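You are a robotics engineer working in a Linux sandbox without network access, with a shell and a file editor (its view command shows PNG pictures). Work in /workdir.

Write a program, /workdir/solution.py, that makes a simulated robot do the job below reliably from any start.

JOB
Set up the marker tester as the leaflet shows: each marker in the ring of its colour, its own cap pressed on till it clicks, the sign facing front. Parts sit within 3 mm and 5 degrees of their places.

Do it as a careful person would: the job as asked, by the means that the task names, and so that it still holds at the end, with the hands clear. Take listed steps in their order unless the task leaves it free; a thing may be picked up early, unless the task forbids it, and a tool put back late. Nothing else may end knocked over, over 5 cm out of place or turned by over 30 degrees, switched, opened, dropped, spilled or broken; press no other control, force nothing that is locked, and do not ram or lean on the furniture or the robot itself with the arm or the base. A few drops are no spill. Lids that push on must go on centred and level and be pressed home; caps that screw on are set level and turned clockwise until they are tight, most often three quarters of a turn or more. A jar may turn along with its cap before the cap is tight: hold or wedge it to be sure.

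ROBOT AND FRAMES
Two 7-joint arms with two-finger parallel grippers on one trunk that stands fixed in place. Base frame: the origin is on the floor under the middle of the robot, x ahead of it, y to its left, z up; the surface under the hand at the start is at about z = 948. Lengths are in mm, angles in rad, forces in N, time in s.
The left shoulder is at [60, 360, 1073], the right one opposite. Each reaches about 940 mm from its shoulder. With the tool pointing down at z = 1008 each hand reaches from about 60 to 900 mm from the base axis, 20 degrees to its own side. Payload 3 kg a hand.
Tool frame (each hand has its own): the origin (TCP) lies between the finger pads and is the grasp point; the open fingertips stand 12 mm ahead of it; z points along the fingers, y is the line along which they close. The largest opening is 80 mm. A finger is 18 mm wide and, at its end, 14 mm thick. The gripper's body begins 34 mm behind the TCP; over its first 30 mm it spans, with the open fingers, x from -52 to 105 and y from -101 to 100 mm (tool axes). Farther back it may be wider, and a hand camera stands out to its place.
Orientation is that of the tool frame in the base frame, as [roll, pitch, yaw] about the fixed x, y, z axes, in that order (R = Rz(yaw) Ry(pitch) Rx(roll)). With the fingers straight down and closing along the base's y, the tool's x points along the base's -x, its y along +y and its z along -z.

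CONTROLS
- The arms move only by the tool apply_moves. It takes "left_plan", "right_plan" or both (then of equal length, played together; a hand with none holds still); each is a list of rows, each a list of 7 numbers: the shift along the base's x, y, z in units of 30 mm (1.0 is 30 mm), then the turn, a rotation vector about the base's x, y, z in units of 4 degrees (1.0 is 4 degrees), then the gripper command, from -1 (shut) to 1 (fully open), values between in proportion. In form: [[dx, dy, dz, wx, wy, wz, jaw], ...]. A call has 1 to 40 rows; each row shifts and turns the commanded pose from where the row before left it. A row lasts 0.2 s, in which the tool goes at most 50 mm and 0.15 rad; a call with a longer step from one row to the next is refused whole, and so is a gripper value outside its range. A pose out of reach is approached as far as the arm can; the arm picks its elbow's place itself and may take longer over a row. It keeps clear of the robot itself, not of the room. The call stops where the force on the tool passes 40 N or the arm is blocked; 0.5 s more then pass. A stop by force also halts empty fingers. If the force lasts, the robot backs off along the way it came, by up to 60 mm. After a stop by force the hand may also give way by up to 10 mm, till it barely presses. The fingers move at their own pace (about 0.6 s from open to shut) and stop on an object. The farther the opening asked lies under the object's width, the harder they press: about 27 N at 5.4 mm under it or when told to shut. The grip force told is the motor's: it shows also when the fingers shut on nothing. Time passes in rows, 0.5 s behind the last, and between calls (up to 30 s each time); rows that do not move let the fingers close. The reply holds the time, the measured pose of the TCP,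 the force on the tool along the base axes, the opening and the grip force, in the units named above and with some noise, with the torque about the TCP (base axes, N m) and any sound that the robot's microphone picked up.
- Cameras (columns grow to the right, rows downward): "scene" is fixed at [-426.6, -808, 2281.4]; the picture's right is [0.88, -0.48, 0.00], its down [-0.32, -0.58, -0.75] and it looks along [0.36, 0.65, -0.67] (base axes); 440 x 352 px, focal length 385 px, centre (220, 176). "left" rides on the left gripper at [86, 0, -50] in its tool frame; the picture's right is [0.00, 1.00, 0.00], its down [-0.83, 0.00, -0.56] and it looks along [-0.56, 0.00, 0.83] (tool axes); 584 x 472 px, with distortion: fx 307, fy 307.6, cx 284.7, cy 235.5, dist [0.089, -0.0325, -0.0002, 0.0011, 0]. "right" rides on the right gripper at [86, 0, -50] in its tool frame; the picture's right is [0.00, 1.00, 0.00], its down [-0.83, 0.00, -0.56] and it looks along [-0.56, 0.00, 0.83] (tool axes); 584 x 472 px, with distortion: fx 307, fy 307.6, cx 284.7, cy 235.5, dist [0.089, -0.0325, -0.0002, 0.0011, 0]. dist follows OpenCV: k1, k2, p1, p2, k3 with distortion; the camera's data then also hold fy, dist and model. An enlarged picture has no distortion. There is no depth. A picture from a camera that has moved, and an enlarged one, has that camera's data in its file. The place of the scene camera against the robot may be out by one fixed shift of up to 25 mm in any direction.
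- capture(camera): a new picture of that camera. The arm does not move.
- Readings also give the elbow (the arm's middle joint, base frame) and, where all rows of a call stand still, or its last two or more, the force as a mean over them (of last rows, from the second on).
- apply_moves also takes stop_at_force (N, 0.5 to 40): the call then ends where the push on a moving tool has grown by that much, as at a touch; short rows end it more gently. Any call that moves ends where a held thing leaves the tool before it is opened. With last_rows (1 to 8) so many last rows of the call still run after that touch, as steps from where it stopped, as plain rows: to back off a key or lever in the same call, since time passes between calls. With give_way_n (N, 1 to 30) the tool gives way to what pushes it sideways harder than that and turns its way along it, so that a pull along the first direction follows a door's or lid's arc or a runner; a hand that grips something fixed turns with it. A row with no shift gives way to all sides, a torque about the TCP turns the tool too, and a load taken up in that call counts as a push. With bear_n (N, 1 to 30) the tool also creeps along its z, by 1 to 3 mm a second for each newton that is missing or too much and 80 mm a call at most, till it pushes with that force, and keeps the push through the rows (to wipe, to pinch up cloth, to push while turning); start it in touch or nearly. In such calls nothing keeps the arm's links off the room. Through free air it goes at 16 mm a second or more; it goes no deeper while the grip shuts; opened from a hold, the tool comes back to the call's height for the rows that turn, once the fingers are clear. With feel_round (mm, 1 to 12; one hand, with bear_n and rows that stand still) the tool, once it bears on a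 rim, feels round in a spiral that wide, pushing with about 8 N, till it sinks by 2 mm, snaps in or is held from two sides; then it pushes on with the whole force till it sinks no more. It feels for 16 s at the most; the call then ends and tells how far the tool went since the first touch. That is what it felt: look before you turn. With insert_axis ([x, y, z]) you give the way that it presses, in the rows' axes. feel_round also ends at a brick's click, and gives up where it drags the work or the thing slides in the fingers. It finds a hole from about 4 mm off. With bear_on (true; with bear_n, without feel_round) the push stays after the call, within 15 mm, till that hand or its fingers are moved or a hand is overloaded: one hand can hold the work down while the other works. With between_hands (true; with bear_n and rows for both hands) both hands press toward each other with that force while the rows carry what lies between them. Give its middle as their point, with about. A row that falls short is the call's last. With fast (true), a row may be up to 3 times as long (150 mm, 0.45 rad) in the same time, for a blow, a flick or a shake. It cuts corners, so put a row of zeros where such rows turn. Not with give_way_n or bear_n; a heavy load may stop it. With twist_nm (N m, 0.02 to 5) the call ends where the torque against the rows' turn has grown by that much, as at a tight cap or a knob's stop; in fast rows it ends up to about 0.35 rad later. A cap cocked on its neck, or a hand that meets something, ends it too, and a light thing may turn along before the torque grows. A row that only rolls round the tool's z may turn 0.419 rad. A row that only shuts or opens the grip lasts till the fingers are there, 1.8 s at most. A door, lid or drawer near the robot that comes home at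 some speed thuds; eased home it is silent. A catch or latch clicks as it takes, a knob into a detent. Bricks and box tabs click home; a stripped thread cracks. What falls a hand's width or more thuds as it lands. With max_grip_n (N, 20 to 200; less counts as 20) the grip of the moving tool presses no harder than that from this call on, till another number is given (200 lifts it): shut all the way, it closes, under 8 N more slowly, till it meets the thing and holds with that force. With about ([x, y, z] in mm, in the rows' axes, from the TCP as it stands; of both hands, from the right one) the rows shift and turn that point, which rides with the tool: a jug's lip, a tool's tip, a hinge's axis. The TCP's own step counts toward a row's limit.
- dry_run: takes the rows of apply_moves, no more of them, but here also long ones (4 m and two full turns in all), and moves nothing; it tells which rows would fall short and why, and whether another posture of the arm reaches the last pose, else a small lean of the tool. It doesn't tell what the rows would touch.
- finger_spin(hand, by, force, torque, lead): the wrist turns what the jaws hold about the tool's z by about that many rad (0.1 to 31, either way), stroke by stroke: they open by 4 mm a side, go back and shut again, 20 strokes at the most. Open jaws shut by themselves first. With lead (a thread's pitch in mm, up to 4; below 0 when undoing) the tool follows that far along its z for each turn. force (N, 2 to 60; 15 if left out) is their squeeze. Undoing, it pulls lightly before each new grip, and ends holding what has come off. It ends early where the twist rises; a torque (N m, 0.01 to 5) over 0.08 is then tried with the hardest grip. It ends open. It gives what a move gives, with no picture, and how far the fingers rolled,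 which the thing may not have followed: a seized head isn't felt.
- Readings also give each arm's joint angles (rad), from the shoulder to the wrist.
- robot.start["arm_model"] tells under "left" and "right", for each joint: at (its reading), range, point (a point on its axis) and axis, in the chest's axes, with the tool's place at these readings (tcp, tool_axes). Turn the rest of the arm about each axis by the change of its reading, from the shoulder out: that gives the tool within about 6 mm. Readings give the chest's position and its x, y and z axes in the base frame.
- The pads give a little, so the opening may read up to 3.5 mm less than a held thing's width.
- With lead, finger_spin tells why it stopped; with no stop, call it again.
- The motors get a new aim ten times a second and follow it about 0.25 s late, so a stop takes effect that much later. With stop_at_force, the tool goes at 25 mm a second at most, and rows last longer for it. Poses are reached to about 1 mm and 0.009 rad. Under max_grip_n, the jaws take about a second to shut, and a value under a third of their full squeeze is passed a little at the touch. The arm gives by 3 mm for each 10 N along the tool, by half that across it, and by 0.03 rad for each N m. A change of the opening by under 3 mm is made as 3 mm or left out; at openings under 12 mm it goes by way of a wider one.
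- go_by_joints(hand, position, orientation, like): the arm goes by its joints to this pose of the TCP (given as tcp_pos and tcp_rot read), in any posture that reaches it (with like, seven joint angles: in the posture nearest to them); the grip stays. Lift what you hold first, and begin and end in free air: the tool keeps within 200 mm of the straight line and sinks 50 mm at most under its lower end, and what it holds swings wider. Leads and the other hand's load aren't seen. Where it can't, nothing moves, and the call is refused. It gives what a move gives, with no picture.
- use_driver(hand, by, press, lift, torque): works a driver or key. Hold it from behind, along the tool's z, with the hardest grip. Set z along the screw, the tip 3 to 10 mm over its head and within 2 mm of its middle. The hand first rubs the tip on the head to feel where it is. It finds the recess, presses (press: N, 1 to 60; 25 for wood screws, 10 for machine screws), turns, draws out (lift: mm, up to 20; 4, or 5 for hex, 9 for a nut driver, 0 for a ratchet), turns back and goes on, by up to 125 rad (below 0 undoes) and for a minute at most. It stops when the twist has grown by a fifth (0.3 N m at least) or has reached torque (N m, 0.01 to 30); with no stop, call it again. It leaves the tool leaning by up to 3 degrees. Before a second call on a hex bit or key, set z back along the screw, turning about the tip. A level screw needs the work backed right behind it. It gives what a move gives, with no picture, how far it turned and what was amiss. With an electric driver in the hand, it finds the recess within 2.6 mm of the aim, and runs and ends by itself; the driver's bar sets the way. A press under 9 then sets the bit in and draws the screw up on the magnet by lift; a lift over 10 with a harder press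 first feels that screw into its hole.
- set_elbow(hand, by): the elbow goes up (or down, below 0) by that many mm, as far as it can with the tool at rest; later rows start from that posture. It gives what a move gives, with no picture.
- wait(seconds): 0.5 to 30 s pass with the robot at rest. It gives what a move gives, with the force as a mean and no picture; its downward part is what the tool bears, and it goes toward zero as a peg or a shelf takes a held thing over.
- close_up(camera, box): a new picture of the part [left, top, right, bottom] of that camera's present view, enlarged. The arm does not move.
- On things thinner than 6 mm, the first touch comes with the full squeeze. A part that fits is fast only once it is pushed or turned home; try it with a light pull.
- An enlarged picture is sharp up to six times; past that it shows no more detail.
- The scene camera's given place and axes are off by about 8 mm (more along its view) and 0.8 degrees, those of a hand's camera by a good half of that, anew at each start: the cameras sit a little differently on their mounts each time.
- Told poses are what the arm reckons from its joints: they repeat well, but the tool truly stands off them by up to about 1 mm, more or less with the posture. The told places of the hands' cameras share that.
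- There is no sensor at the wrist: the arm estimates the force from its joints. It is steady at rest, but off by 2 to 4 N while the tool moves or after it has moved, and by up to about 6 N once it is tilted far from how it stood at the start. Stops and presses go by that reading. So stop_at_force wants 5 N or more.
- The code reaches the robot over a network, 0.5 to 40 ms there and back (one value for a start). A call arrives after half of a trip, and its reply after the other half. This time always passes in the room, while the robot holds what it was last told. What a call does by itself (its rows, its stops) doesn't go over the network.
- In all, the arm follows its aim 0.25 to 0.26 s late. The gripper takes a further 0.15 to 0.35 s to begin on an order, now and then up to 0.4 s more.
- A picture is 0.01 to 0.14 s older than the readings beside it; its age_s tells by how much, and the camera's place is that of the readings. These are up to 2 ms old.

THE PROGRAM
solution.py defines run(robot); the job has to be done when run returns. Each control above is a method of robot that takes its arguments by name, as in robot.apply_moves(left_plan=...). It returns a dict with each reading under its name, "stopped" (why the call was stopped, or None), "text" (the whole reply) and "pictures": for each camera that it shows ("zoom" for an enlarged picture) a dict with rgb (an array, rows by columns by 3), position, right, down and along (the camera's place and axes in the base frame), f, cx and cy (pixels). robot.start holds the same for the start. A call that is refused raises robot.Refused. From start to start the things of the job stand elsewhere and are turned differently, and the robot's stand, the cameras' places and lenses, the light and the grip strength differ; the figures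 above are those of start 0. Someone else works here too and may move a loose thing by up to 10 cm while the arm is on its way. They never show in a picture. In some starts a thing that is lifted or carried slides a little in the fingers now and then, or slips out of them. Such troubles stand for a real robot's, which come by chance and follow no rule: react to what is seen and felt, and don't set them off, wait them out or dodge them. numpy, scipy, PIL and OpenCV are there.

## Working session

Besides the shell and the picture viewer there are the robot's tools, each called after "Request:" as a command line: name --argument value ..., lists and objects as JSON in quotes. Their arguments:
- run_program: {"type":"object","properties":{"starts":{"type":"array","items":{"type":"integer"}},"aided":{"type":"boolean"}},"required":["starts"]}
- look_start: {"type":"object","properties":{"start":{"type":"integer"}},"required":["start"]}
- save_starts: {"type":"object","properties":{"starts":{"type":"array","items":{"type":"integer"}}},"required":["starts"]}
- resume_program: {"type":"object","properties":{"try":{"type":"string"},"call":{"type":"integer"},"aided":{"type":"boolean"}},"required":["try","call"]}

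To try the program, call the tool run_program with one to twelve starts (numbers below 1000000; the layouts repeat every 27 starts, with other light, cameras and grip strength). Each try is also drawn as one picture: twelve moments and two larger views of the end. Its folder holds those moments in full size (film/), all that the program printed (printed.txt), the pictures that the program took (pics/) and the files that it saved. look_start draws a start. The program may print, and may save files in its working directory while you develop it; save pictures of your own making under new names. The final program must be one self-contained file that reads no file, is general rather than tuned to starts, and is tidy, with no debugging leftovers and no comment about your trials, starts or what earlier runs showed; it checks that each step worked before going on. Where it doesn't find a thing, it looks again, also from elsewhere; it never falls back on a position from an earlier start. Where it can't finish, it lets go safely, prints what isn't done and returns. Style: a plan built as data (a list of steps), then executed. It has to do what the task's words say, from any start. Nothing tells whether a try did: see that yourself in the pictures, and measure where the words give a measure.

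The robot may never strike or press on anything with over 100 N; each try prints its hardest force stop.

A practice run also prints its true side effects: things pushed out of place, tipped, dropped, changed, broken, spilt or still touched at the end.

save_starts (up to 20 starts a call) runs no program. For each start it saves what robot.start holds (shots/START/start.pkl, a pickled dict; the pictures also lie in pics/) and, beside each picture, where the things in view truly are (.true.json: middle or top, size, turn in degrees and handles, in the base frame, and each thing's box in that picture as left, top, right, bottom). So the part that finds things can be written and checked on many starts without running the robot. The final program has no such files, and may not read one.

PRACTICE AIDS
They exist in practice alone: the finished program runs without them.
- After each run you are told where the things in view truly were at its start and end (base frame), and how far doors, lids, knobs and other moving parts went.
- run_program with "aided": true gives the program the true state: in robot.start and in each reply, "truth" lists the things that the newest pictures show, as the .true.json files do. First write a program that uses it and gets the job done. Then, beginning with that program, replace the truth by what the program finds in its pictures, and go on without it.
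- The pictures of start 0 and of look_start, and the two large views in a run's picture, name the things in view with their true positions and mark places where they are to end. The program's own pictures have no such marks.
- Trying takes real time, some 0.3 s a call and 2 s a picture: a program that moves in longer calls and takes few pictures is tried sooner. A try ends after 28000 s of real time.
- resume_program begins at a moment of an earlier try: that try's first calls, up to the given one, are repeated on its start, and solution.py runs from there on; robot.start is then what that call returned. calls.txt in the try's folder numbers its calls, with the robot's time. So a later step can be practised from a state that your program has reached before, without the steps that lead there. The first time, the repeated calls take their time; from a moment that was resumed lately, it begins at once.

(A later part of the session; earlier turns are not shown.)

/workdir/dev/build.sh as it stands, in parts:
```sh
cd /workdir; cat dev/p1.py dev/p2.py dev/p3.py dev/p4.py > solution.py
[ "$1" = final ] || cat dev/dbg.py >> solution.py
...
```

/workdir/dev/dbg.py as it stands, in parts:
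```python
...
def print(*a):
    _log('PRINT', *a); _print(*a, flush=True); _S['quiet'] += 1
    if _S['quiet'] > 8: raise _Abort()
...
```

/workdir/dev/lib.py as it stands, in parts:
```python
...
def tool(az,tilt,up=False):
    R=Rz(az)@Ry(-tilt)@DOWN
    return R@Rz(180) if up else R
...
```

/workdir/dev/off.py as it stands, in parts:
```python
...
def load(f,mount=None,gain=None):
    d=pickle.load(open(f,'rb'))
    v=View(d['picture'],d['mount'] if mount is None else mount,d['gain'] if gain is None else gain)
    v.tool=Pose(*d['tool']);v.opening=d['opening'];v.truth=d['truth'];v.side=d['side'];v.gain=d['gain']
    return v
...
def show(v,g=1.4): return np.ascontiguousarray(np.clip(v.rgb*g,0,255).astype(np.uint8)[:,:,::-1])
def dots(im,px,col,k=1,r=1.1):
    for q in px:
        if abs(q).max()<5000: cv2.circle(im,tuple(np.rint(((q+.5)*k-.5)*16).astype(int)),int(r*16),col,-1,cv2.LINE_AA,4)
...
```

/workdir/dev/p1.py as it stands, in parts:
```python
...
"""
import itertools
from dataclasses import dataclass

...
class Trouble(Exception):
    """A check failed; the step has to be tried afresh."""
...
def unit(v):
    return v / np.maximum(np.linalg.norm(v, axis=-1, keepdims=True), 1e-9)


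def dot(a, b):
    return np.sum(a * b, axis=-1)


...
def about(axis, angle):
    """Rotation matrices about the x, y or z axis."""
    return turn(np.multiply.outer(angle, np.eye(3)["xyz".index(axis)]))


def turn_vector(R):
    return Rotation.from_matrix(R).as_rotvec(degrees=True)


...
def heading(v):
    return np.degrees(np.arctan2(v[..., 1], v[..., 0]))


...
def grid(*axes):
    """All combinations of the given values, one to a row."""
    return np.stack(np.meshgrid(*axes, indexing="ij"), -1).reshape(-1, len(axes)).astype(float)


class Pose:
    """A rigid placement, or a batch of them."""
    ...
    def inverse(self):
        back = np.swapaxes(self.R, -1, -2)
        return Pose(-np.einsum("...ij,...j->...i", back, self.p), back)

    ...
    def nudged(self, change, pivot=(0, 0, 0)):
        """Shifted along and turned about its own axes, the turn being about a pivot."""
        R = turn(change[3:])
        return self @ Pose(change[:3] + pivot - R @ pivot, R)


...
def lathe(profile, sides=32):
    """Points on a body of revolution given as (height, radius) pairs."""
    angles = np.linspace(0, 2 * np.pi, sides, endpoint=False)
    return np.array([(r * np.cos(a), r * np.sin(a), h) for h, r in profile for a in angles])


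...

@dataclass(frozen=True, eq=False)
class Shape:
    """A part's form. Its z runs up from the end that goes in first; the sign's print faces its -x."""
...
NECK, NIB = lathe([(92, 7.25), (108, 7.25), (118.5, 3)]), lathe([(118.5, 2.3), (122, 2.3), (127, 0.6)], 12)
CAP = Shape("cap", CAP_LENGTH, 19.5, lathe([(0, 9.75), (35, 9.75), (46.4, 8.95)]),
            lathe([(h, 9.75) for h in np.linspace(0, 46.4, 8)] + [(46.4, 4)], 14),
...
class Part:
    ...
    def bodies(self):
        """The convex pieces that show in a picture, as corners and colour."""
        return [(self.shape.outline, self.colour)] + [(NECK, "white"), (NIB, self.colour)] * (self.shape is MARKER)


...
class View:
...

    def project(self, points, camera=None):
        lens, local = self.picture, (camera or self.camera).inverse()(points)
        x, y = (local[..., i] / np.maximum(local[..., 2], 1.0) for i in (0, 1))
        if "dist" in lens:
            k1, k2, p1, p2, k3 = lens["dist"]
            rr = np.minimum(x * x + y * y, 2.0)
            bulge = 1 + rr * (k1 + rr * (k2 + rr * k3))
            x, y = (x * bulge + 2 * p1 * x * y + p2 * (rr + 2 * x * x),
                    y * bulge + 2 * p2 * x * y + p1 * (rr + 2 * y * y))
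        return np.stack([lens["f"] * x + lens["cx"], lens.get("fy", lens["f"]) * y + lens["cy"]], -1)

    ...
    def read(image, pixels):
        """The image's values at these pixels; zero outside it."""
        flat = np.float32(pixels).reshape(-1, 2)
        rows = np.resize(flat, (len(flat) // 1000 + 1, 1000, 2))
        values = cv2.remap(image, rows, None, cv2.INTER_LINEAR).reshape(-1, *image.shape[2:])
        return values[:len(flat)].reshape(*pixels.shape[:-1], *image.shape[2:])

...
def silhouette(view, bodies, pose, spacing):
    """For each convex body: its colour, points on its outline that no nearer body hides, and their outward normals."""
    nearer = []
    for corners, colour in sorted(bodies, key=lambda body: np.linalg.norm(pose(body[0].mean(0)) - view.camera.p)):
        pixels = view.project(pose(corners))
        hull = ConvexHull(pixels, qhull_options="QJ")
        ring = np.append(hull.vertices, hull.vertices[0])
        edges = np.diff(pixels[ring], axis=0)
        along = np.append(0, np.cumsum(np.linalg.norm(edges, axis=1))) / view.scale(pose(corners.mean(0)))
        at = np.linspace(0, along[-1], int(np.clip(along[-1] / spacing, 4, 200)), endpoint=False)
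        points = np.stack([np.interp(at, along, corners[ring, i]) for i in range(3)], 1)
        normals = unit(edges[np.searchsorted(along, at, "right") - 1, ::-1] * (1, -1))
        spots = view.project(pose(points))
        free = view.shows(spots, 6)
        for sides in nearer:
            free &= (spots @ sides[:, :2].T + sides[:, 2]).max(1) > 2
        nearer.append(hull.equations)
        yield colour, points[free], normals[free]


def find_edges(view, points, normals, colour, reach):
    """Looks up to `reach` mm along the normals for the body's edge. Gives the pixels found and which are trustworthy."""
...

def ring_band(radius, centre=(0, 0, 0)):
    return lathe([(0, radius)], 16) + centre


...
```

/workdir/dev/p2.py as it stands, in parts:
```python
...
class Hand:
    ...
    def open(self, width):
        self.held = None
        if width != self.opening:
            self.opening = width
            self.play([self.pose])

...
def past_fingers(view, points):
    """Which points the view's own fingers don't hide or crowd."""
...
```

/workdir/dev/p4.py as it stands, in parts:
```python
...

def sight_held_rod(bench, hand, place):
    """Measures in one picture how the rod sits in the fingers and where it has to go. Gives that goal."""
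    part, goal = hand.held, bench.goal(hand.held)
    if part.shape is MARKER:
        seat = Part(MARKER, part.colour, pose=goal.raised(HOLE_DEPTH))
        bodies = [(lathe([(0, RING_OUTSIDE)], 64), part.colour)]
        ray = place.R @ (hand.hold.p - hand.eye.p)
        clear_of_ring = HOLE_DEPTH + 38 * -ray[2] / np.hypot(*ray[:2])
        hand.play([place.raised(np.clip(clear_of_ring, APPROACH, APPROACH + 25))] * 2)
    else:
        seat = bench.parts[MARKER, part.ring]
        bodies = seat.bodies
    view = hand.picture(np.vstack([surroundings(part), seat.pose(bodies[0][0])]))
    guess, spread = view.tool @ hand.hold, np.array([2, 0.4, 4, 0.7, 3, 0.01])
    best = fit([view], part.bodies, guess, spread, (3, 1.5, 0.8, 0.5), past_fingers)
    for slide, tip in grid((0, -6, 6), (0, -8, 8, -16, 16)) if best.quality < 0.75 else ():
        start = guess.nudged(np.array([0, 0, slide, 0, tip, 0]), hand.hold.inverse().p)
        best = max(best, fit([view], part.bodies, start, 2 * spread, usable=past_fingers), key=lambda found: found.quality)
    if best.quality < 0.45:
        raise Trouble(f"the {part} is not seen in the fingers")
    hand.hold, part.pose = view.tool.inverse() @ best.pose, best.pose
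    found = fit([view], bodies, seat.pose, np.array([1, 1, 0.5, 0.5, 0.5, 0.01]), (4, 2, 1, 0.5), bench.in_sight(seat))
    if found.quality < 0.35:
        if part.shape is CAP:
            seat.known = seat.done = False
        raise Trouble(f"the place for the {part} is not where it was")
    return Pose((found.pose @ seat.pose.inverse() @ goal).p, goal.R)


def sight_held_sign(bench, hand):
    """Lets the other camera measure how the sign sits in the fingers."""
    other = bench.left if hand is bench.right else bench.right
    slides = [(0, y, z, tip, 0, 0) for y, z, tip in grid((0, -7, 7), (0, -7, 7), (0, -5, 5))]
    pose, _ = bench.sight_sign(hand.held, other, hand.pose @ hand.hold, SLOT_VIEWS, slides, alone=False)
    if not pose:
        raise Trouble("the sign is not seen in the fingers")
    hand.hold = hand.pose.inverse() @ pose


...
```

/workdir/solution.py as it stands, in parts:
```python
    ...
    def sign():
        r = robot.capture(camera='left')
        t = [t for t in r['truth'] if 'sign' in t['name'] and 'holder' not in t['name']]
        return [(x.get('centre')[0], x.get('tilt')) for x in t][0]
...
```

```bash
cd /workdir && cat > dev/held.py <<'E'
exec(open('/workdir/dev/off.py').read())
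import re
def held_cases(runs):
    out=[]
    for run in runs:
        L=open(f'/workdir/runs/{run}/log.txt').read().split('\n'); last=None
        for l in L:
            m=re.search(r'fit f\d+ v\[(\d+)\] (\w+)',l)
            if m: last=int(m.group(1)),m.group(2)
            m=re.search(r'held (\w+) (marker|cap) at \[([^\]]*)\]',l) or re.search(r'the (\w+) (marker|cap) is not seen in the fingers()',l)
            if m:
                v=load(f'/workdir/runs/{run}/v%03d.pkl'%last[0]); shape=MARKER if m.group(2)=='marker' else CAP
                c=[t for t in v.truth if t['name']==('tester marker' if shape is MARKER else 'marker cap')]
                if not c: continue
                t=min(c,key=lambda t:np.linalg.norm(np.array(t['centre'])-v.tool.p))
                out.append((run,last[0],v,Part(shape,m.group(1)),t))
    return out
def true_guess(part,t):
    return Pose(np.array(t['centre'],float)-UP*(63.5 if part.shape is MARKER else 23.2))
E
python3 - <<'E'
exec(open('/workdir/dev/held.py').read())
C=held_cases(['014_start0','014_start1','014_start3'])
print(len(C))
ims=[]
for run,n,v,part,t in C:
    if part.shape is MARKER and t['tilt']<=1 and len(ims)<12:
        g=true_guess(part,t); im=show(v,1.6)
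        c=v.project(g((0,0,92))); k=3
        x0,y0=int(c[0])-70,min(int(c[1])-60,472-100)
        sub=cv2.resize(im[y0:y0+100,x0:x0+140],None,fx=k,fy=k,interpolation=cv2.INTER_CUBIC)
        for colour,pts,nrm in silhouette(v,part.bodies,g,2):
            if len(pts): dots(sub,v.project(g(pts))-(x0,y0),(0,255,0) if colour!='white' else (255,0,255),k)
        cv2.putText(sub,'%s v%d eye z %.0f'%(run[-6:],n,g.inverse()(v.camera.p)[2]),(4,14),0,.5,(0,255,255),1)
        ims.append(sub)
cv2.imwrite('/tmp/m.png',np.vstack([np.hstack(ims[i:i+4]) for i in (0,4,8)]))
E
```

```text
40
```

View /tmp/m.png

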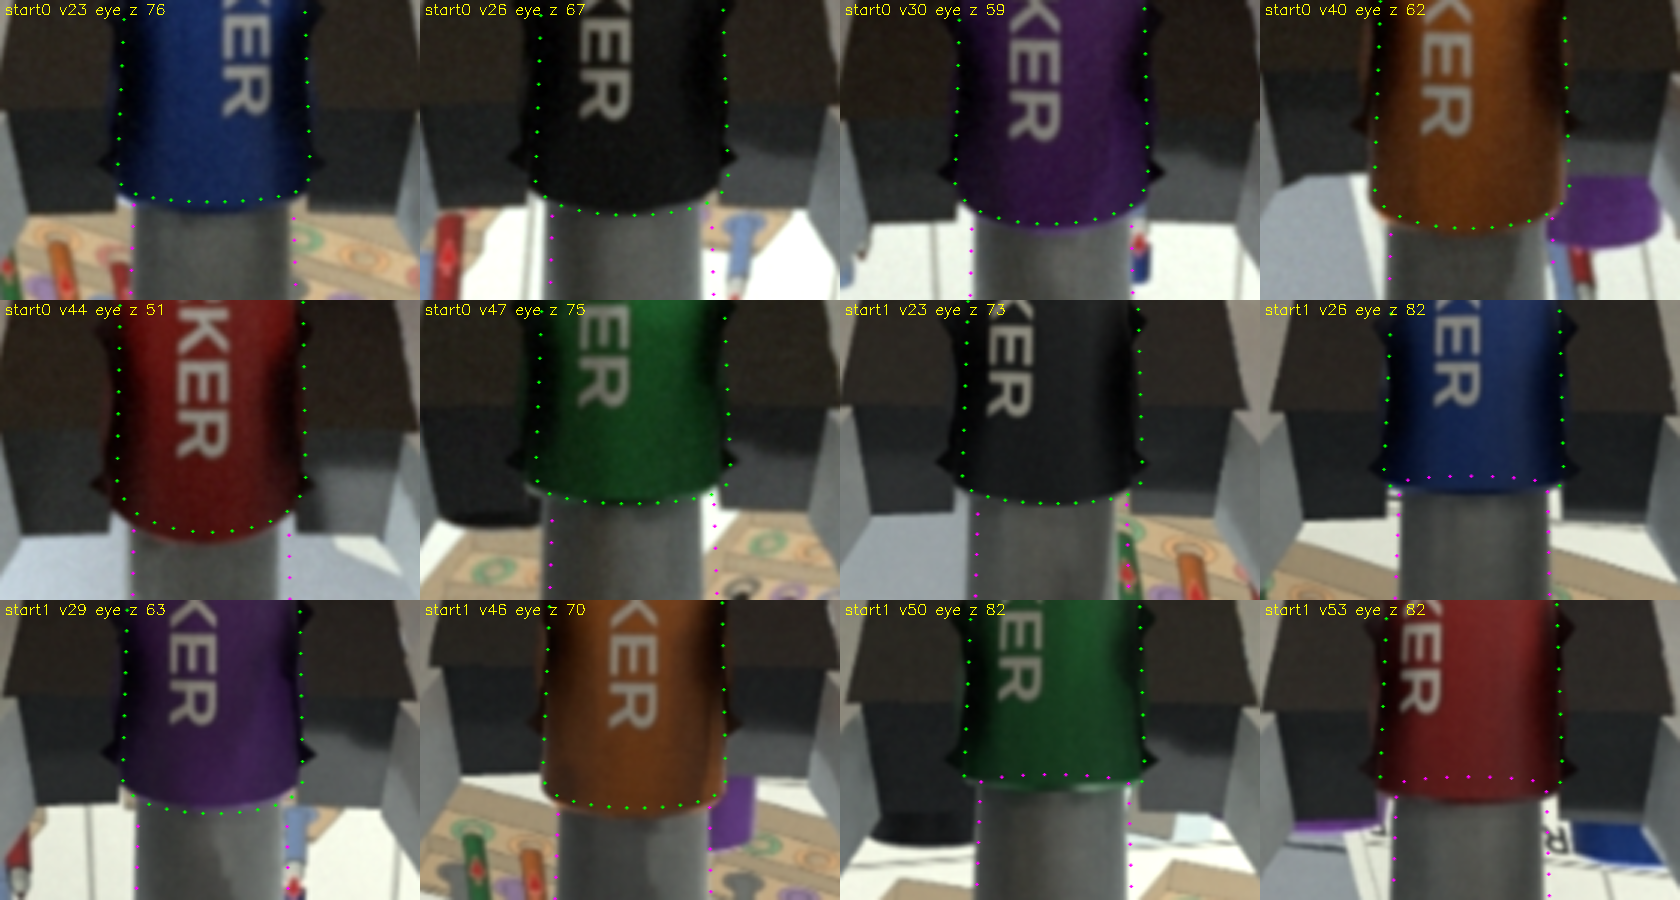

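```bash
cd /workdir && python3 - <<'E'
import re
s=open('dev/p1.py').read()
old='''    nearer = []
    for corners, colour in sorted(bodies, key=lambda body: np.linalg.norm(pose(body[0].mean(0)) - view.camera.p)):
'''
new='''    nearer, eye = [], pose.inverse()(view.camera.p)
    for corners, colour in sorted(bodies, key=lambda body: max(body[0][:, 2].min() - eye[2], eye[2] - body[0][:, 2].max())):
'''
assert old in s; s=s.replace(old,new)
old=s[s.index("@dataclass\nclass Fit:"):s.index("def ring_band")]
new='''def evened(start, found, normals, limit):
    """Edges found on a rod's two flanks, without the error in its width that their gloss brings."""
    wider, side = dot(found - start, normals), dot(normals, normals[:1]) > 0
    if min(side.sum(), (~side).sum()) < 3:
        return found
    return found - normals * np.clip((np.median(wider[side]) + np.median(wider[~side])) / 2, -limit, limit)


@dataclass
class Fit:
    pose: Pose
    quality: float    # the share of the outline in view that has an edge where the pose puts it
    misfit: float


def fit(views, bodies, guess, spread, reaches=(5, 2.5, 1.2, 0.7), usable=None, start=None):
    """Moves a set of convex bodies (corners, colour) until their outlines lie on the edges in the pictures.

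    `spread` tells how far the pose may be from the guess, along and about its own axes, and `usable` picks
    the points of the outline that nothing hides. A rod's flanks only tell where its axis is, not how near.
    """
    everything = np.vstack([corners for corners, _ in bodies])
    pivot, spacing = everything.mean(0), np.linalg.norm(np.ptp(everything, axis=0)) / 60
    change = np.zeros(6) if start is None else start
    for reach in reaches:
        pose, seen, total, whole = guess.nudged(change, pivot), [], 0, 0
        for view in views:
            for colour, points, normals in silhouette(view, bodies, pose, spacing):
                keep = usable(view, pose(points)) if usable and len(points) else np.ones(len(points), bool)
                total, whole = total + keep.sum(), whole + len(keep)
                if not keep.any():
                    continue
                found, good = find_edges(view, pose(points[keep]), normals[keep], colour, reach)
                points, normals, found = points[keep][good], normals[keep][good], found[good]
                pixels, scale = view.project(pose(points)), view.scale(pose(points))
                flank = ~np.isin(points[:, 2], everything[:, 2]) & (np.hypot(*points.T[:2]) < 10)
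                found[flank] = evened(pixels[flank], found[flank], normals[flank], 0.7 * scale[flank, None])
                points[flank, :2] = 0
                seen.append((view, points, found + view.project(pose(points)) - pixels, normals / (scale[:, None] + 1.3)))
        if sum(len(points) for _, points, _, _ in seen) < 12:
            return Fit(guess, 0.0, 1.0)

        def gaps(trial):
            moved = guess.nudged(trial, pivot)
            return np.concatenate([dot(view.project(moved(points)) - found, weights)
                                   for view, points, found, weights in seen])

        def residuals(trial):
            gap = gaps(trial) / (0.25 * reach)
            return np.append(0.5 * np.sign(gap) * np.sqrt(np.log1p(gap * gap)), trial / spread)

        change = least_squares(residuals, change, method="lm", max_nfev=120).x
    gap, total = abs(gaps(change)), max(total, 0.6 * whole, 50 * len(views))
    return Fit(guess.nudged(change, pivot), np.sum(gap < 0.5) / total,
               1 - np.sum(np.exp(-(gap / 0.3) ** 2)) / total)


'''
s=s.replace(old,new)
open('dev/p1.py','w').write(s)
E
python3 - <<'E'
exec(open('/workdir/dev/held.py').read())
C=held_cases(['014_start0','014_start1','014_start3'])
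for run,n,v,part,t in C:
    if t['tilt']>1: continue
    g=true_guess(part,t)
    a=unit((v.tool.axis)*(1,1,0)); g=Pose(g.p, about('z',heading(a)))
    r=fit([v],part.bodies,g,np.array([2, 0.4, 4, 0.7, 3, 0.01])*(1,2,1,2,1,1),(3,1.5,.8,.5),past_fingers)
    d=g.inverse()@r.pose
    grip=g.inverse()(v.tool.p)
    mid=g.inverse()(r.pose((0,0,grip[2])))-(0,0,grip[2])
    # colour at the body
    px=v.project(g(grid((-8,),(0,),np.linspace(3,part.shape.length-3,6))))
    hsv=cv2.cvtColor(v.read(v.rgb,px)[None]/255,cv2.COLOR_RGB2HSV)[0]
    print(run[-6:],n,str(part).ljust(14),'q%.2f m%.2f'%(r.quality,r.misfit),'foot',d.p,'atgrip',mid,'turn',turn_vector(d.R)[:2], *(('H',hsv[:,0].astype(int),'S',(hsv[:,1]*100).astype(int),'V',(hsv[:,2]*255).astype(int)) if part.colour=='orange' else ()))
E
```

```text
start0 23 blue marker    q0.83 m0.36 foot [0.2 0.1 0.9] atgrip [ 0.1 -0.1  0.9] turn [ 0.1 -0. ]
start0 26 black marker   q0.84 m0.36 foot [ 0.9 -0.5 -0.2] atgrip [ 0.4 -0.9 -0.2] turn [ 0.3 -0.3]
start0 30 purple marker  q0.88 m0.41 foot [0.4 0.2 0.3] atgrip [-0.  -0.3  0.3] turn [ 0.3 -0.3]
start0 33 purple cap     q0.85 m0.25 foot [0.8 0.  0.3] atgrip [1.8 0.1 0.3] turn [-0.   1.5]
start0 35 black cap      q0.85 m0.18 foot [ 0.6 -0.5 -0.1] atgrip [ 1.  -0.9 -0.1] turn [0.5 0.7]
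start0 38 blue cap       q0.88 m0.18 foot [ 0.8 -0.1  0.2] atgrip [ 1.  -0.   0.2] turn [-0.2  0.2]
start0 40 orange marker  q0.70 m0.42 foot [ 0.8 -0.6  0.7] atgrip [-0.  -0.3  0.7] turn [-0.2 -0.6] H [26 27 25 25 25 25] S [94 88 43 77 50 81] V [ 82  97 106 101  82  58]
start0 44 red marker     q0.86 m0.30 foot [ 0.5 -0.5  1. ] atgrip [ 0.5 -0.4  1. ] turn [-0.  0.]
start0 47 green marker   q0.81 m0.40 foot [-0.1 -1.   0.2] atgrip [-0.1 -0.9  0.2] turn [-0.1 -0. ]
start0 52 orange cap     q0.41 m0.60 foot [-0.  -0.3  0.5] atgrip [-0.  -0.1  0.5] turn [-0.3  0. ] H [28 26 27 26 25 23] S [83 82 80 81 76 68] V [58 58 61 59 48 43]
start0 57 orange cap     q0.85 m0.22 foot [1.  0.3 0.4] atgrip [1.3 0.5 0.4] turn [-0.2  0.4] H [26 27 27 28 27 27] S [78 80 83 84 84 83] V [126 126 124 119 113  87]
start0 59 green cap      q0.77 m0.30 foot [ 1.1 -0.2 -0.3] atgrip [ 1.7 -0.5 -0.3] turn [0.4 0.8]
start0 68 red cap        q0.82 m0.22 foot [1.3 0.1 0.6] atgrip [1.5 0.2 0.6] turn [-0.2  0.4]
start1 23 black marker   q0.90 m0.39 foot [ 0.7 -0.3  0.1] atgrip [ 0.1 -1.   0.1] turn [ 0.5 -0.5]
start1 26 blue marker    q0.91 m0.28 foot [-0.  -0.8  0.2] atgrip [-0.2  0.1  0.2] turn [-0.6 -0.1]
start1 29 purple marker  q0.90 m0.39 foot [ 0.5 -0.7 -0.6] atgrip [-0.3 -0.4 -0.6] turn [-0.2 -0.5]
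start1 32 purple cap     q0.86 m0.21 foot [ 1. -0.  0.] atgrip [1.9 0.3 0. ] turn [-0.5  1.3]
start1 36 black cap      q0.84 m0.19 foot [ 1.7 -0.3  0.6] atgrip [ 2.  -0.6  0.6] turn [0.4 0.5]
start1 44 blue cap       q0.77 m0.28 foot [ 0.8 -0.1 -0.1] atgrip [ 1.6 -0.2 -0.1] turn [0.2 1.1]
start1 46 orange marker  q0.82 m0.25 foot [0.5 0.1 0.3] atgrip [0.  0.  0.3] turn [ 0.  -0.3] H [27 25 25 25 29 24] S [87 78 74 40 31 76] V [79 93 96 85 86 58]
start1 50 green marker   q0.83 m0.48 foot [ 0.6  0.1 -0.7] atgrip [ 0.1  0.2 -0.7] turn [-0.1 -0.3]
start1 53 red marker     q0.82 m0.32 foot [-0.1  0.   0.8] atgrip [ 0.1 -0.2  0.8] turn [0.2 0.1]
start1 58 orange cap     q0.75 m0.28 foot [ 0.9 -0.3  0.2] atgrip [ 1.1 -0.5  0.2] turn [0.4 0.3] H [25 26 26 27 26 24] S [81 81 80 80 79 73] V [89 94 86 91 92 55]
start1 60 green cap      q0.85 m0.18 foot [0.7 0.5 0.6] atgrip [ 1.7 -0.1  0.6] turn [0.8 1.4]
start1 64 red cap        q0.77 m0.26 foot [ 1.4 -0.2  0.2] atgrip [ 1.5 -0.5  0.1] turn [0.4 0.2]
start3 23 black marker   q0.86 m0.28 foot [-0.8 -0.   1.2] atgrip [-0.5  0.2  1.2] turn [-0.2  0.2]
start3 26 blue marker    q0.87 m0.33 foot [-0.2  0.   0.6] atgrip [-0.1  0.2  0.6] turn [-0.1  0.1]
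start3 29 purple marker  q0.83 m0.40 foot [ 0.5  0.7 -0.4] atgrip [ 0.3  0.4 -0.4] turn [ 0.2 -0.2]
start3 32 purple cap     q0.83 m0.27 foot [ 1.1  0.1 -0.7] atgrip [-0.4 -0.3 -0.7] turn [ 0.6 -2.2]
start3 34 black cap      q0.83 m0.23 foot [1.1 0.2 0. ] atgrip [1.5 0.2 0. ] turn [0.1 0.5]
start3 37 blue cap       q0.83 m0.23 foot [0.8 0.7 0.1] atgrip [1.3 0.2 0.1] turn [0.8 0.7]
start3 39 orange marker  q0.80 m0.28 foot [ 0.4  0.1 -0.6] atgrip [-0.1  0.  -0.6] turn [ 0.  -0.4] H [26 25 30 25 25 23] S [88 80 22 75 55 77] V [ 82  95 110  92  73  52]
start3 42 green marker   q0.83 m0.36 foot [0.7 0.4 0.7] atgrip [-0.   0.5  0.7] turn [-0.  -0.5]
start3 45 red marker     q0.88 m0.26 foot [ 0.1 -0.1  0. ] atgrip [0. 0. 0.] turn [-0.1 -0. ]
start3 48 orange cap     q0.71 m0.34 foot [ 1.3  0.6 -0.2] atgrip [ 1.1  0.4 -0.2] turn [ 0.2 -0.2] H [26 27 27 25 25 25] S [82 81 81 79 79 79] V [79 81 80 75 71 64]
start3 50 green cap      q0.83 m0.24 foot [ 1.4 -0.3 -0. ] atgrip [ 1.8 -0.4 -0.1] turn [0.2 0.6]
start3 52 red cap        q0.85 m0.18 foot [ 1.1  0.6 -0.1] atgrip [ 1.5  0.2 -0.1] turn [0.6 0.5]
```

```bash
cd /workdir && python3 - <<'E'
s=open('dev/p1.py').read()
s=s.replace('lathe([(0, 9.75), (35, 9.75), (46.4, 8.95)])','lathe([(0.3, 9.75), (35, 9.75), (46.1, 8.95)])')
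open('dev/p1.py','w').write(s)
s=open('dev/p4.py').read()
old=s[s.index("def sight_held_rod"):s.index("def sight_held_sign")]
new='''def fit_held_rod(view, part, guess):
    """The pose of a rod in the camera's own fingers, where it may have slid or tipped, or None."""
    body = view.read(view.rgb, view.project(guess(lathe([(h, 5) for h in np.linspace(5, part.shape.length - 12, 8)], 8))))
    view = view.brightened(np.clip((30 if part.colour == "black" else 100) / np.median(body.max(1) + 1), 0.7, 2))
    grip, spread = guess.inverse()(view.tool.p), np.array([1, 0.4, 3, 0.7, 3, 0.01])

    def at_ends(view, points):
        return past_fingers(view, points) & (abs(pose.inverse()(points)[:, 2] - part.shape.length / 2) > part.shape.length / 2 - 1.5)

    best, best_score = None, 0.9
    for slide, tip in sorted(grid((0, -5, 5, -10, 10), (0, -6, 6, -12, 12, -18, 18)), key=np.linalg.norm):
        start = guess.nudged(np.array([0, 0, slide, 0, tip, 0]), grip)
        found = fit([view], part.bodies, start, spread, (4, 2, 1, 0.5), past_fingers)
        pose = found.pose
        score = found.quality + agreement(view, part.bodies[:1], pose, at_ends) - np.hypot(*pose.inverse()(view.tool.p)[:2] - grip[:2]) / 10
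        if score > best_score:
            best, best_score = pose, score + 0.05
        if best_score > 1.45:
            break
    return best


'''
print(old)
E
```

```text
def sight_held_rod(bench, hand, place):
    """Measures in one picture how the rod sits in the fingers and where it has to go. Gives that goal."""
    part, goal = hand.held, bench.goal(hand.held)
    if part.shape is MARKER:
        seat = Part(MARKER, part.colour, pose=goal.raised(HOLE_DEPTH))
        bodies = [(lathe([(0, RING_OUTSIDE)], 64), part.colour)]
        ray = place.R @ (hand.hold.p - hand.eye.p)
        clear_of_ring = HOLE_DEPTH + 38 * -ray[2] / np.hypot(*ray[:2])
        hand.play([place.raised(np.clip(clear_of_ring, APPROACH, APPROACH + 25))] * 2)
    else:
        seat = bench.parts[MARKER, part.ring]
        bodies = seat.bodies
    view = hand.picture(np.vstack([surroundings(part), seat.pose(bodies[0][0])]))
    guess, spread = view.tool @ hand.hold, np.array([2, 0.4, 4, 0.7, 3, 0.01])
    best = fit([view], part.bodies, guess, spread, (3, 1.5, 0.8, 0.5), past_fingers)
    for slide, tip in grid((0, -6, 6), (0, -8, 8, -16, 16)) if best.quality < 0.75 else ():
        start = guess.nudged(np.array([0, 0, slide, 0, tip, 0]), hand.hold.inverse().p)
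        best = max(best, fit([view], part.bodies, start, 2 * spread, usable=past_fingers), key=lambda found: found.quality)
    if best.quality < 0.45:
        raise Trouble(f"the {part} is not seen in the fingers")
    hand.hold, part.pose = view.tool.inverse() @ best.pose, best.pose
    found = fit([view], bodies, seat.pose, np.array([1, 1, 0.5, 0.5, 0.5, 0.01]), (4, 2, 1, 0.5), bench.in_sight(seat))
    if found.quality < 0.35:
        if part.shape is CAP:
            seat.known = seat.done = False
        raise Trouble(f"the place for the {part} is not where it was")
    return Pose((found.pose @ seat.pose.inverse() @ goal).p, goal.R)
```

```bash
cd /workdir && python3 - <<'E'
s=open('dev/p1.py').read()
s=s.replace("import itertools\n","import copy\nimport itertools\n")
s=s.replace('''    def project(self, points, camera=None):''','''    def brightened(self, factor):
        view = copy.copy(self)
        view.rgb, view.maps = np.float32(self.rgb * factor), {}
        return view

    def project(self, points, camera=None):''')
old=s[s.index("@dataclass\nclass Fit:"):s.index("def ring_band")]
new='''@dataclass
class Fit:
    pose: Pose
    quality: float = 0.0    # the share of the outline in view that has an edge where the pose puts it
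    ends: float = 0.0       # the same share of a rod's ends alone
    misfit: float = 1.0


def fit(views, bodies, guess, spread, reaches=(5, 2.5, 1.2, 0.7), usable=None, start=None):
    """Moves a set of convex bodies (corners, colour) until their outlines lie on the edges in the pictures.

    `spread` tells how far the pose may be from the guess, along and about its own axes, and `usable` picks
    the points of the outline that nothing hides. A rod's flanks only tell where its axis is, not how near.
    """
    everything = np.vstack([corners for corners, _ in bodies])
    pivot, spacing = everything.mean(0), np.linalg.norm(np.ptp(everything, axis=0)) / 60
    change = np.zeros(6) if start is None else start
    for reach in reaches:
        pose, seen, tally = guess.nudged(change, pivot), [], []
        for view in views:
            for colour, points, normals in silhouette(view, bodies, pose, spacing):
                placed = pose(points)
                keep = usable(view, placed) if usable and len(points) else np.ones(len(points), bool)
                if not keep.any():
                    continue
                found, good = find_edges(view, placed, normals, colour, reach)
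                pixels, scale = view.project(placed), view.scale(placed)[:, None]
                flank = ~np.isin(points[:, 2], everything[:, 2]) & (np.hypot(*points.T[:2]) < 10)
                good, glossy = good & keep, good & keep & flank
                found[glossy] = evened(pixels[glossy], found[glossy], normals[glossy], 0.7 * scale[glossy])
                points[flank, :2] = 0
                found += view.project(pose(points)) - pixels
                seen.append((view, points[good], found[good], (normals / (scale + 1.3))[good]))
                tally.append((keep, good, flank))
        if sum(len(points) for _, points, _, _ in seen) < 12:
            return Fit(guess)

        def gaps(trial):
            moved = guess.nudged(trial, pivot)
            return np.concatenate([dot(view.project(moved(points)) - found, weights)
                                   for view, points, found, weights in seen])

        def residuals(trial):
            gap = gaps(trial) / (0.25 * reach)
            return np.append(0.5 * np.sign(gap) * np.sqrt(np.log1p(gap * gap)), trial / spread)

        change = least_squares(residuals, change, method="lm", max_nfev=120).x
    keep, good, flank = np.hstack(tally)
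    gap, total = abs(gaps(change)), max(keep.sum(), 0.6 * len(keep), 50 * len(views))
    return Fit(guess.nudged(change, pivot), np.sum(gap < 0.5) / total,
               np.sum(gap[~flank[good]] < 0.5) / max(np.sum(keep & ~flank), 12),
               1 - np.sum(np.exp(-(gap / 0.3) ** 2)) / total)


'''
s=s.replace(old,new)
open('dev/p1.py','w').write(s)
s=open('dev/p4.py').read()
s=s.replace('''def sight_held_rod(''','''def fit_held_rod(view, part, guess):
    """The pose of a rod in the shade of the camera's own fingers, where it may have slid or tipped, or None."""
    body = view.read(view.rgb, view.project(guess(lathe([(h, 5) for h in np.linspace(5, part.shape.length - 12, 8)], 8))))
    view = view.brightened(np.clip((30 if part.colour == "black" else 100) / np.median(body.max(1) + 1), 0.7, 2))
    grip, best, to_beat = guess.inverse()(view.tool.p), None, 0.9
    for slide, tip in sorted(grid((0, -5, 5, -10, 10), (0, -6, 6, -12, 12, -18, 18)), key=np.linalg.norm):
        start = guess.nudged(np.array([0, 0, slide, 0, tip, 0]), grip)
        found = fit([view], part.bodies, start, np.array([1, 0.4, 3, 0.7, 3, 0.01]), (4, 2, 1, 0.5), past_fingers)
        score = found.quality + found.ends - np.linalg.norm((found.pose.inverse()(view.tool.p) - grip)[:2]) / 10
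        if score > to_beat:
            best, to_beat = found.pose, score + 0.05
        if to_beat > 1.45:
            break
    return best


def sight_held_rod(''')
old=s[s.index("    guess, spread = view.tool @ hand.hold, np.array([2, 0.4"):s.index("    found = fit([view], bodies, seat.pose")]
new='''    pose = fit_held_rod(view, part, view.tool @ hand.hold)
    if not pose:
        raise Trouble(f"the {part} is not seen in the fingers")
    hand.hold, part.pose = view.tool.inverse() @ pose, pose
'''
s=s.replace(old,new)
open('dev/p4.py','w').write(s)
E
cat > /tmp/t.py <<'E'
exec(open('/workdir/dev/held.py').read())
C=held_cases(['014_start0','014_start1','014_start3'])
rng=np.random.default_rng(0)
_f=fit;cnt=[0,None]
def fit(*a,**k):
    cnt[0]+=1;r=_f(*a,**k);cnt[1]=r;return r
t0=time.time()
for run,n,v,part,t in C:
    if t['tilt']>1: continue
    g=true_guess(part,t)
    a=unit((v.tool.axis)*(1,1,0)); g=Pose(g.p, about('z',heading(a)))
    cnt[0]=0;r=fit_held_rod(v,part,g);line='n%d q%.2f e%.2f foot %s'%(cnt[0],cnt[1].quality,cnt[1].ends,(g.inverse()@r).p if r else None)
    for slide,tip in ((3,0),(-8,0),(7,5),(0,-9),(-4,15)):
        cnt[0]=0;q=fit_held_rod(v,part,g.nudged(np.array([0,0,slide,0,tip,0.]),g.inverse()(v.tool.p)))
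        line+=' | %d %s'%(cnt[0],(g.inverse()@q).p[[0,2]] if q else None)
    print(run[-6:],n,str(part).ljust(14),line)
print(time.time()-t0)
E
python3 /tmp/t.py
```

```text
start0 23 blue marker    n1 q0.81 e0.82 foot [0.2 0.1 0.9] | 1 [0.2 0.9] | 11 [0.2 0.9] | 2 [0.3 0.9] | 5 [0.2 0.9] | 20 [-0.3  1.1]
start0 26 black marker   n1 q0.85 e0.81 foot [ 0.9 -0.9 -0.2] | 1 [0.6 0. ] | 3 [ 0.9 -0.2] | 6 [ 1.1 -0.3] | 5 [ 1.  -0.2] | 20 [0.  0.2]
start0 30 purple marker  n1 q0.75 e0.94 foot [0.5 0.2 0.3] | 1 [0.4 0.4] | 3 [0.5 0.3] | 2 [0.6 0.2] | 5 [0.6 0.3] | 20 [-1.  1.]
start0 33 purple cap     n1 q0.77 e0.92 foot [-0.1  0.1  0.4] | 1 [-0.1  0.4] | 3 [-0.2  0.4] | 2 [-0.9  0.4] | 1 [0.9 0.6] | 8 [-2.6  0.3]
start0 35 black cap      n1 q0.84 e0.98 foot [-0.6 -0.6  0.2] | 1 [-0.7  0.3] | 3 [-0.3  0.3] | 2 [-0.6  0.2] | 1 [ 2.  -0.2] | 3 [-7.4  1.9]
start0 38 blue cap       n1 q0.86 e0.95 foot [-0.3 -0.1  0.4] | 1 [-0.3  0.4] | 3 [-0.3  0.4] | 2 [-0.6  0.4] | 1 [2.8 0.4] | 8 [-1.   0.1]
start0 40 orange marker  n1 q0.82 e0.69 foot [ 1.1 -0.6  0.5] | 2 [1.2 0.4] | 11 [1.2 0.4] | 2 [-2.9  2.9] | 35 [-3.6  3.5] | 35 [-8.1  5.9]
start0 44 red marker     n1 q0.83 e0.93 foot [ 0.9 -0.5  0.9] | 1 [0.8 0.9] | 3 [1.1 0.8] | 2 [0.9 0.9] | 5 [1.1 0.8] | 20 [-1.1  1.7]
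start0 47 green marker   n1 q0.84 e0.76 foot [-0.  -1.   0.2] | 2 [-0.   0.2] | 11 [0.1 0.2] | 2 [-0.9  0.1] | 5 [0.  0.2] | 20 [-0.4  0.4]
start0 52 orange cap     n4 q0.73 e0.72 foot [ 3.4 -0.4  0.3] | 16 [6.1 1.1] | 35 [6.9 1.3] | 35 [ 0.9 -0.1] | 35 [4.8 0.7] | 20 [0.2 0.5]
start0 57 orange cap     n1 q0.81 e0.82 foot [-0.2  0.3  0.6] | 1 [-0.2  0.6] | 3 [-0.2  0.6] | 2 [-0.3  0.6] | 5 [-0.   0.6] | 8 [-1.2  0.4]
start0 59 green cap      n1 q0.83 e0.97 foot [-0.2 -0.2 -0.3] | 1 [-0.2 -0.3] | 3 [-0.2 -0.3] | 2 [-1.1 -0.3] | 1 [1.6 0. ] | 4 [-4.2 -0.4]
start0 68 red cap        n1 q0.82 e0.95 foot [-0.1  0.1  0.4] | 1 [-0.1  0.4] | 3 [-0.1  0.4] | 2 [-3.   0.1] | 1 [3.8 1. ] | 3 [-6.2  1.1]
start1 23 black marker   n1 q0.78 e0.83 foot [ 0.5 -0.9  0.2] | 1 [0.5 0.2] | 3 [0.6 0.1] | 6 [0.8 0.1] | 5 [0.7 0.1] | 20 [-0.2  0.4]
start1 26 blue marker    n1 q0.91 e0.88 foot [-0.  -0.8  0.2] | 1 [-0.1  0.2] | 3 [-0.   0.2] | 2 [-0.   0.2] | 5 [-0.   0.2] | 20 [-0.3  0.2]
start1 29 purple marker  n1 q0.91 e0.94 foot [ 0.5 -0.7 -0.6] | 1 [ 0.5 -0.5] | 3 [ 0.6 -0.6] | 2 [ 0.6 -0.6] | 5 [ 0.6 -0.6] | 20 [-0.6 -0.1]
start1 32 purple cap     n1 q0.91 e1.00 foot [-0.1  0.1  0.2] | 1 [-0.1  0.2] | 3 [-0.1  0.2] | 2 [-0.3  0.2] | 5 [0.1 0.2] | 4 [-1.8  0. ]
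start1 36 black cap      n1 q0.85 e1.00 foot [ 0.5 -0.3  0.5] | 1 [0.5 0.5] | 3 [0.4 0.5] | 2 [-2.3  0.3] | 1 [3.2 0.9] | 3 [-7.4  1.4]
start1 44 blue cap       n1 q0.81 e0.92 foot [-0.3 -0.1 -0.2] | 1 [-0.3 -0.2] | 3 [-0.3 -0.2] | 2 [-2.7 -0.3] | 1 [3.1 0.4] | 3 [-7.4  0.6]
start1 46 orange marker  n1 q0.89 e0.67 foot [-0.1  0.1  0.7] | 1 [-0.2  0.7] | 11 [-0.1  0.7] | 2 [-0.2  0.7] | 5 [0.  0.7] | 30 [-0.9  1.1]
start1 50 green marker   n1 q0.83 e0.65 foot [ 0.7  0.1 -0.7] | 1 [-0.1 -0.1] | 3 [ 0.3 -0.7] | 6 [ 0.7 -0.7] | 5 [ 0.5 -0.7] | 35 [-1.2 -0.2]
start1 53 red marker     n1 q0.86 e0.94 foot [-0.1 -0.   0.8] | 1 [-0.1  0.8] | 11 [-0.1  0.8] | 2 [-6.3  0.5] | 5 [-0.1  0.8] | 20 [-0.4  0.9]
start1 58 orange cap     n1 q0.76 e0.76 foot [-0.2 -0.3  0.1] | 1 [-0.2  0.1] | 11 [-0.2  0.1] | 2 [-2.7 -0.1] | 5 [0.5 0.2] | 35 [-3.2 -0.1]
start1 60 green cap      n1 q0.86 e1.00 foot [-0.5  0.5  0.6] | 1 [-0.5  0.6] | 3 [-0.5  0.6] | 2 [-1.8  0.5] | 1 [1.6 0.9] | 1 [-8.   0.8]
start1 64 red cap        n1 q0.83 e0.95 foot [ 0.3 -0.3 -0. ] | 1 [ 0.3 -0. ] | 3 [ 0.2 -0.1] | 2 [-2.9 -0.3] | 1 [4.  0.6] | 3 [-5.7  1. ]
start3 23 black marker   n1 q0.82 e0.67 foot [-0.3  0.   0.9] | 1 [-3.3  2.6] | 3 [ 1.7 -0.3] | 12 [ 2.2 -0.5] | 1 [7.1 0.3] | 20 [-2.3  1.8]
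start3 26 blue marker    n1 q0.83 e0.88 foot [-0.3  0.   0.7] | 1 [-0.3  0.7] | 3 [ 2.7 -1.5] | 2 [-0.2  0.7] | 5 [-0.3  0.7] | 20 [-0.7  0.8]
start3 29 purple marker  n1 q0.86 e0.88 foot [ 0.6  0.7 -0.4] | 1 [ 0.6 -0.4] | 3 [ 0.6 -0.4] | 2 [ 0.7 -0.4] | 2 [11.3 -6.3] | 20 [-0.5  0.1]
start3 32 purple cap     n1 q0.79 e0.82 foot [ 0.2  0.1 -0.3] | 1 [ 0.2 -0.3] | 3 [ 0.3 -0.3] | 2 [-2.7  0.1] | 5 [ 1.  -0.4] | 4 [-3.4 -0.3]
start3 34 black cap      n1 q0.86 e0.97 foot [0.1 0.2 0.3] | 1 [0.1 0.3] | 3 [0.2 0.3] | 2 [-1.6  0.8] | 1 [ 2.4 -0.2] | 8 [-1.1  0.4]
start3 37 blue cap       n1 q0.83 e0.97 foot [-0.3  0.7  0.3] | 1 [-0.3  0.3] | 3 [-0.4  0.3] | 2 [-0.5  0.3] | 1 [2.5 0.4] | 4 [-0.9  0.1]
start3 39 orange marker  n35 q0.36 e0.33 foot [ 2.1  0.  -1.6] | 6 [ 0.3 -0.4] | 3 [ 0.  -0.4] | 12 [ 0.6 -0.6] | 35 [ 1.6 -1.3] | 16 [-0.6 -0.1]
start3 42 green marker   n1 q0.83 e0.75 foot [0.7 0.4 0.7] | 1 [0.6 0.7] | 11 [1.3 0.2] | 2 [0.6 0.7] | 5 [0.7 0.6] | 20 [0.3 0.7]
start3 45 red marker     n1 q0.91 e0.94 foot [ 0.1 -0.1  0. ] | 1 [-2.5  1.9] | 3 [ 0.1 -0. ] | 2 [0.1 0. ] | 5 [ 0.1 -0. ] | 20 [-0.4  0.2]
start3 48 orange cap     n4 q0.76 e0.70 foot [0.7 0.6 0.1] | 7 [-3.6 -0.5] | 9 [-3.8 -0.6] | 10 [-3.5 -0.6] | 17 [-2.6 -0.5] | 1 [-8.  -0.3]
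start3 50 green cap      n1 q0.80 e0.85 foot [ 0.1 -0.3 -0.1] | 1 [ 0.1 -0.1] | 3 [ 0.2 -0.1] | 2 [-2.  -0.2] | 1 [2.4 0.1] | 1 [-8.6  0.4]
start3 52 red cap        n1 q0.85 e0.90 foot [ 0.1 -0.3 -0.1] | 1 [ 0.1 -0.1] | 3 [-0.4 -0.2] | 2 [-2.4 -0.3] | 1 [1.6 0.1] | 1 [-8.3 -0. ]
49.69352746009827
```

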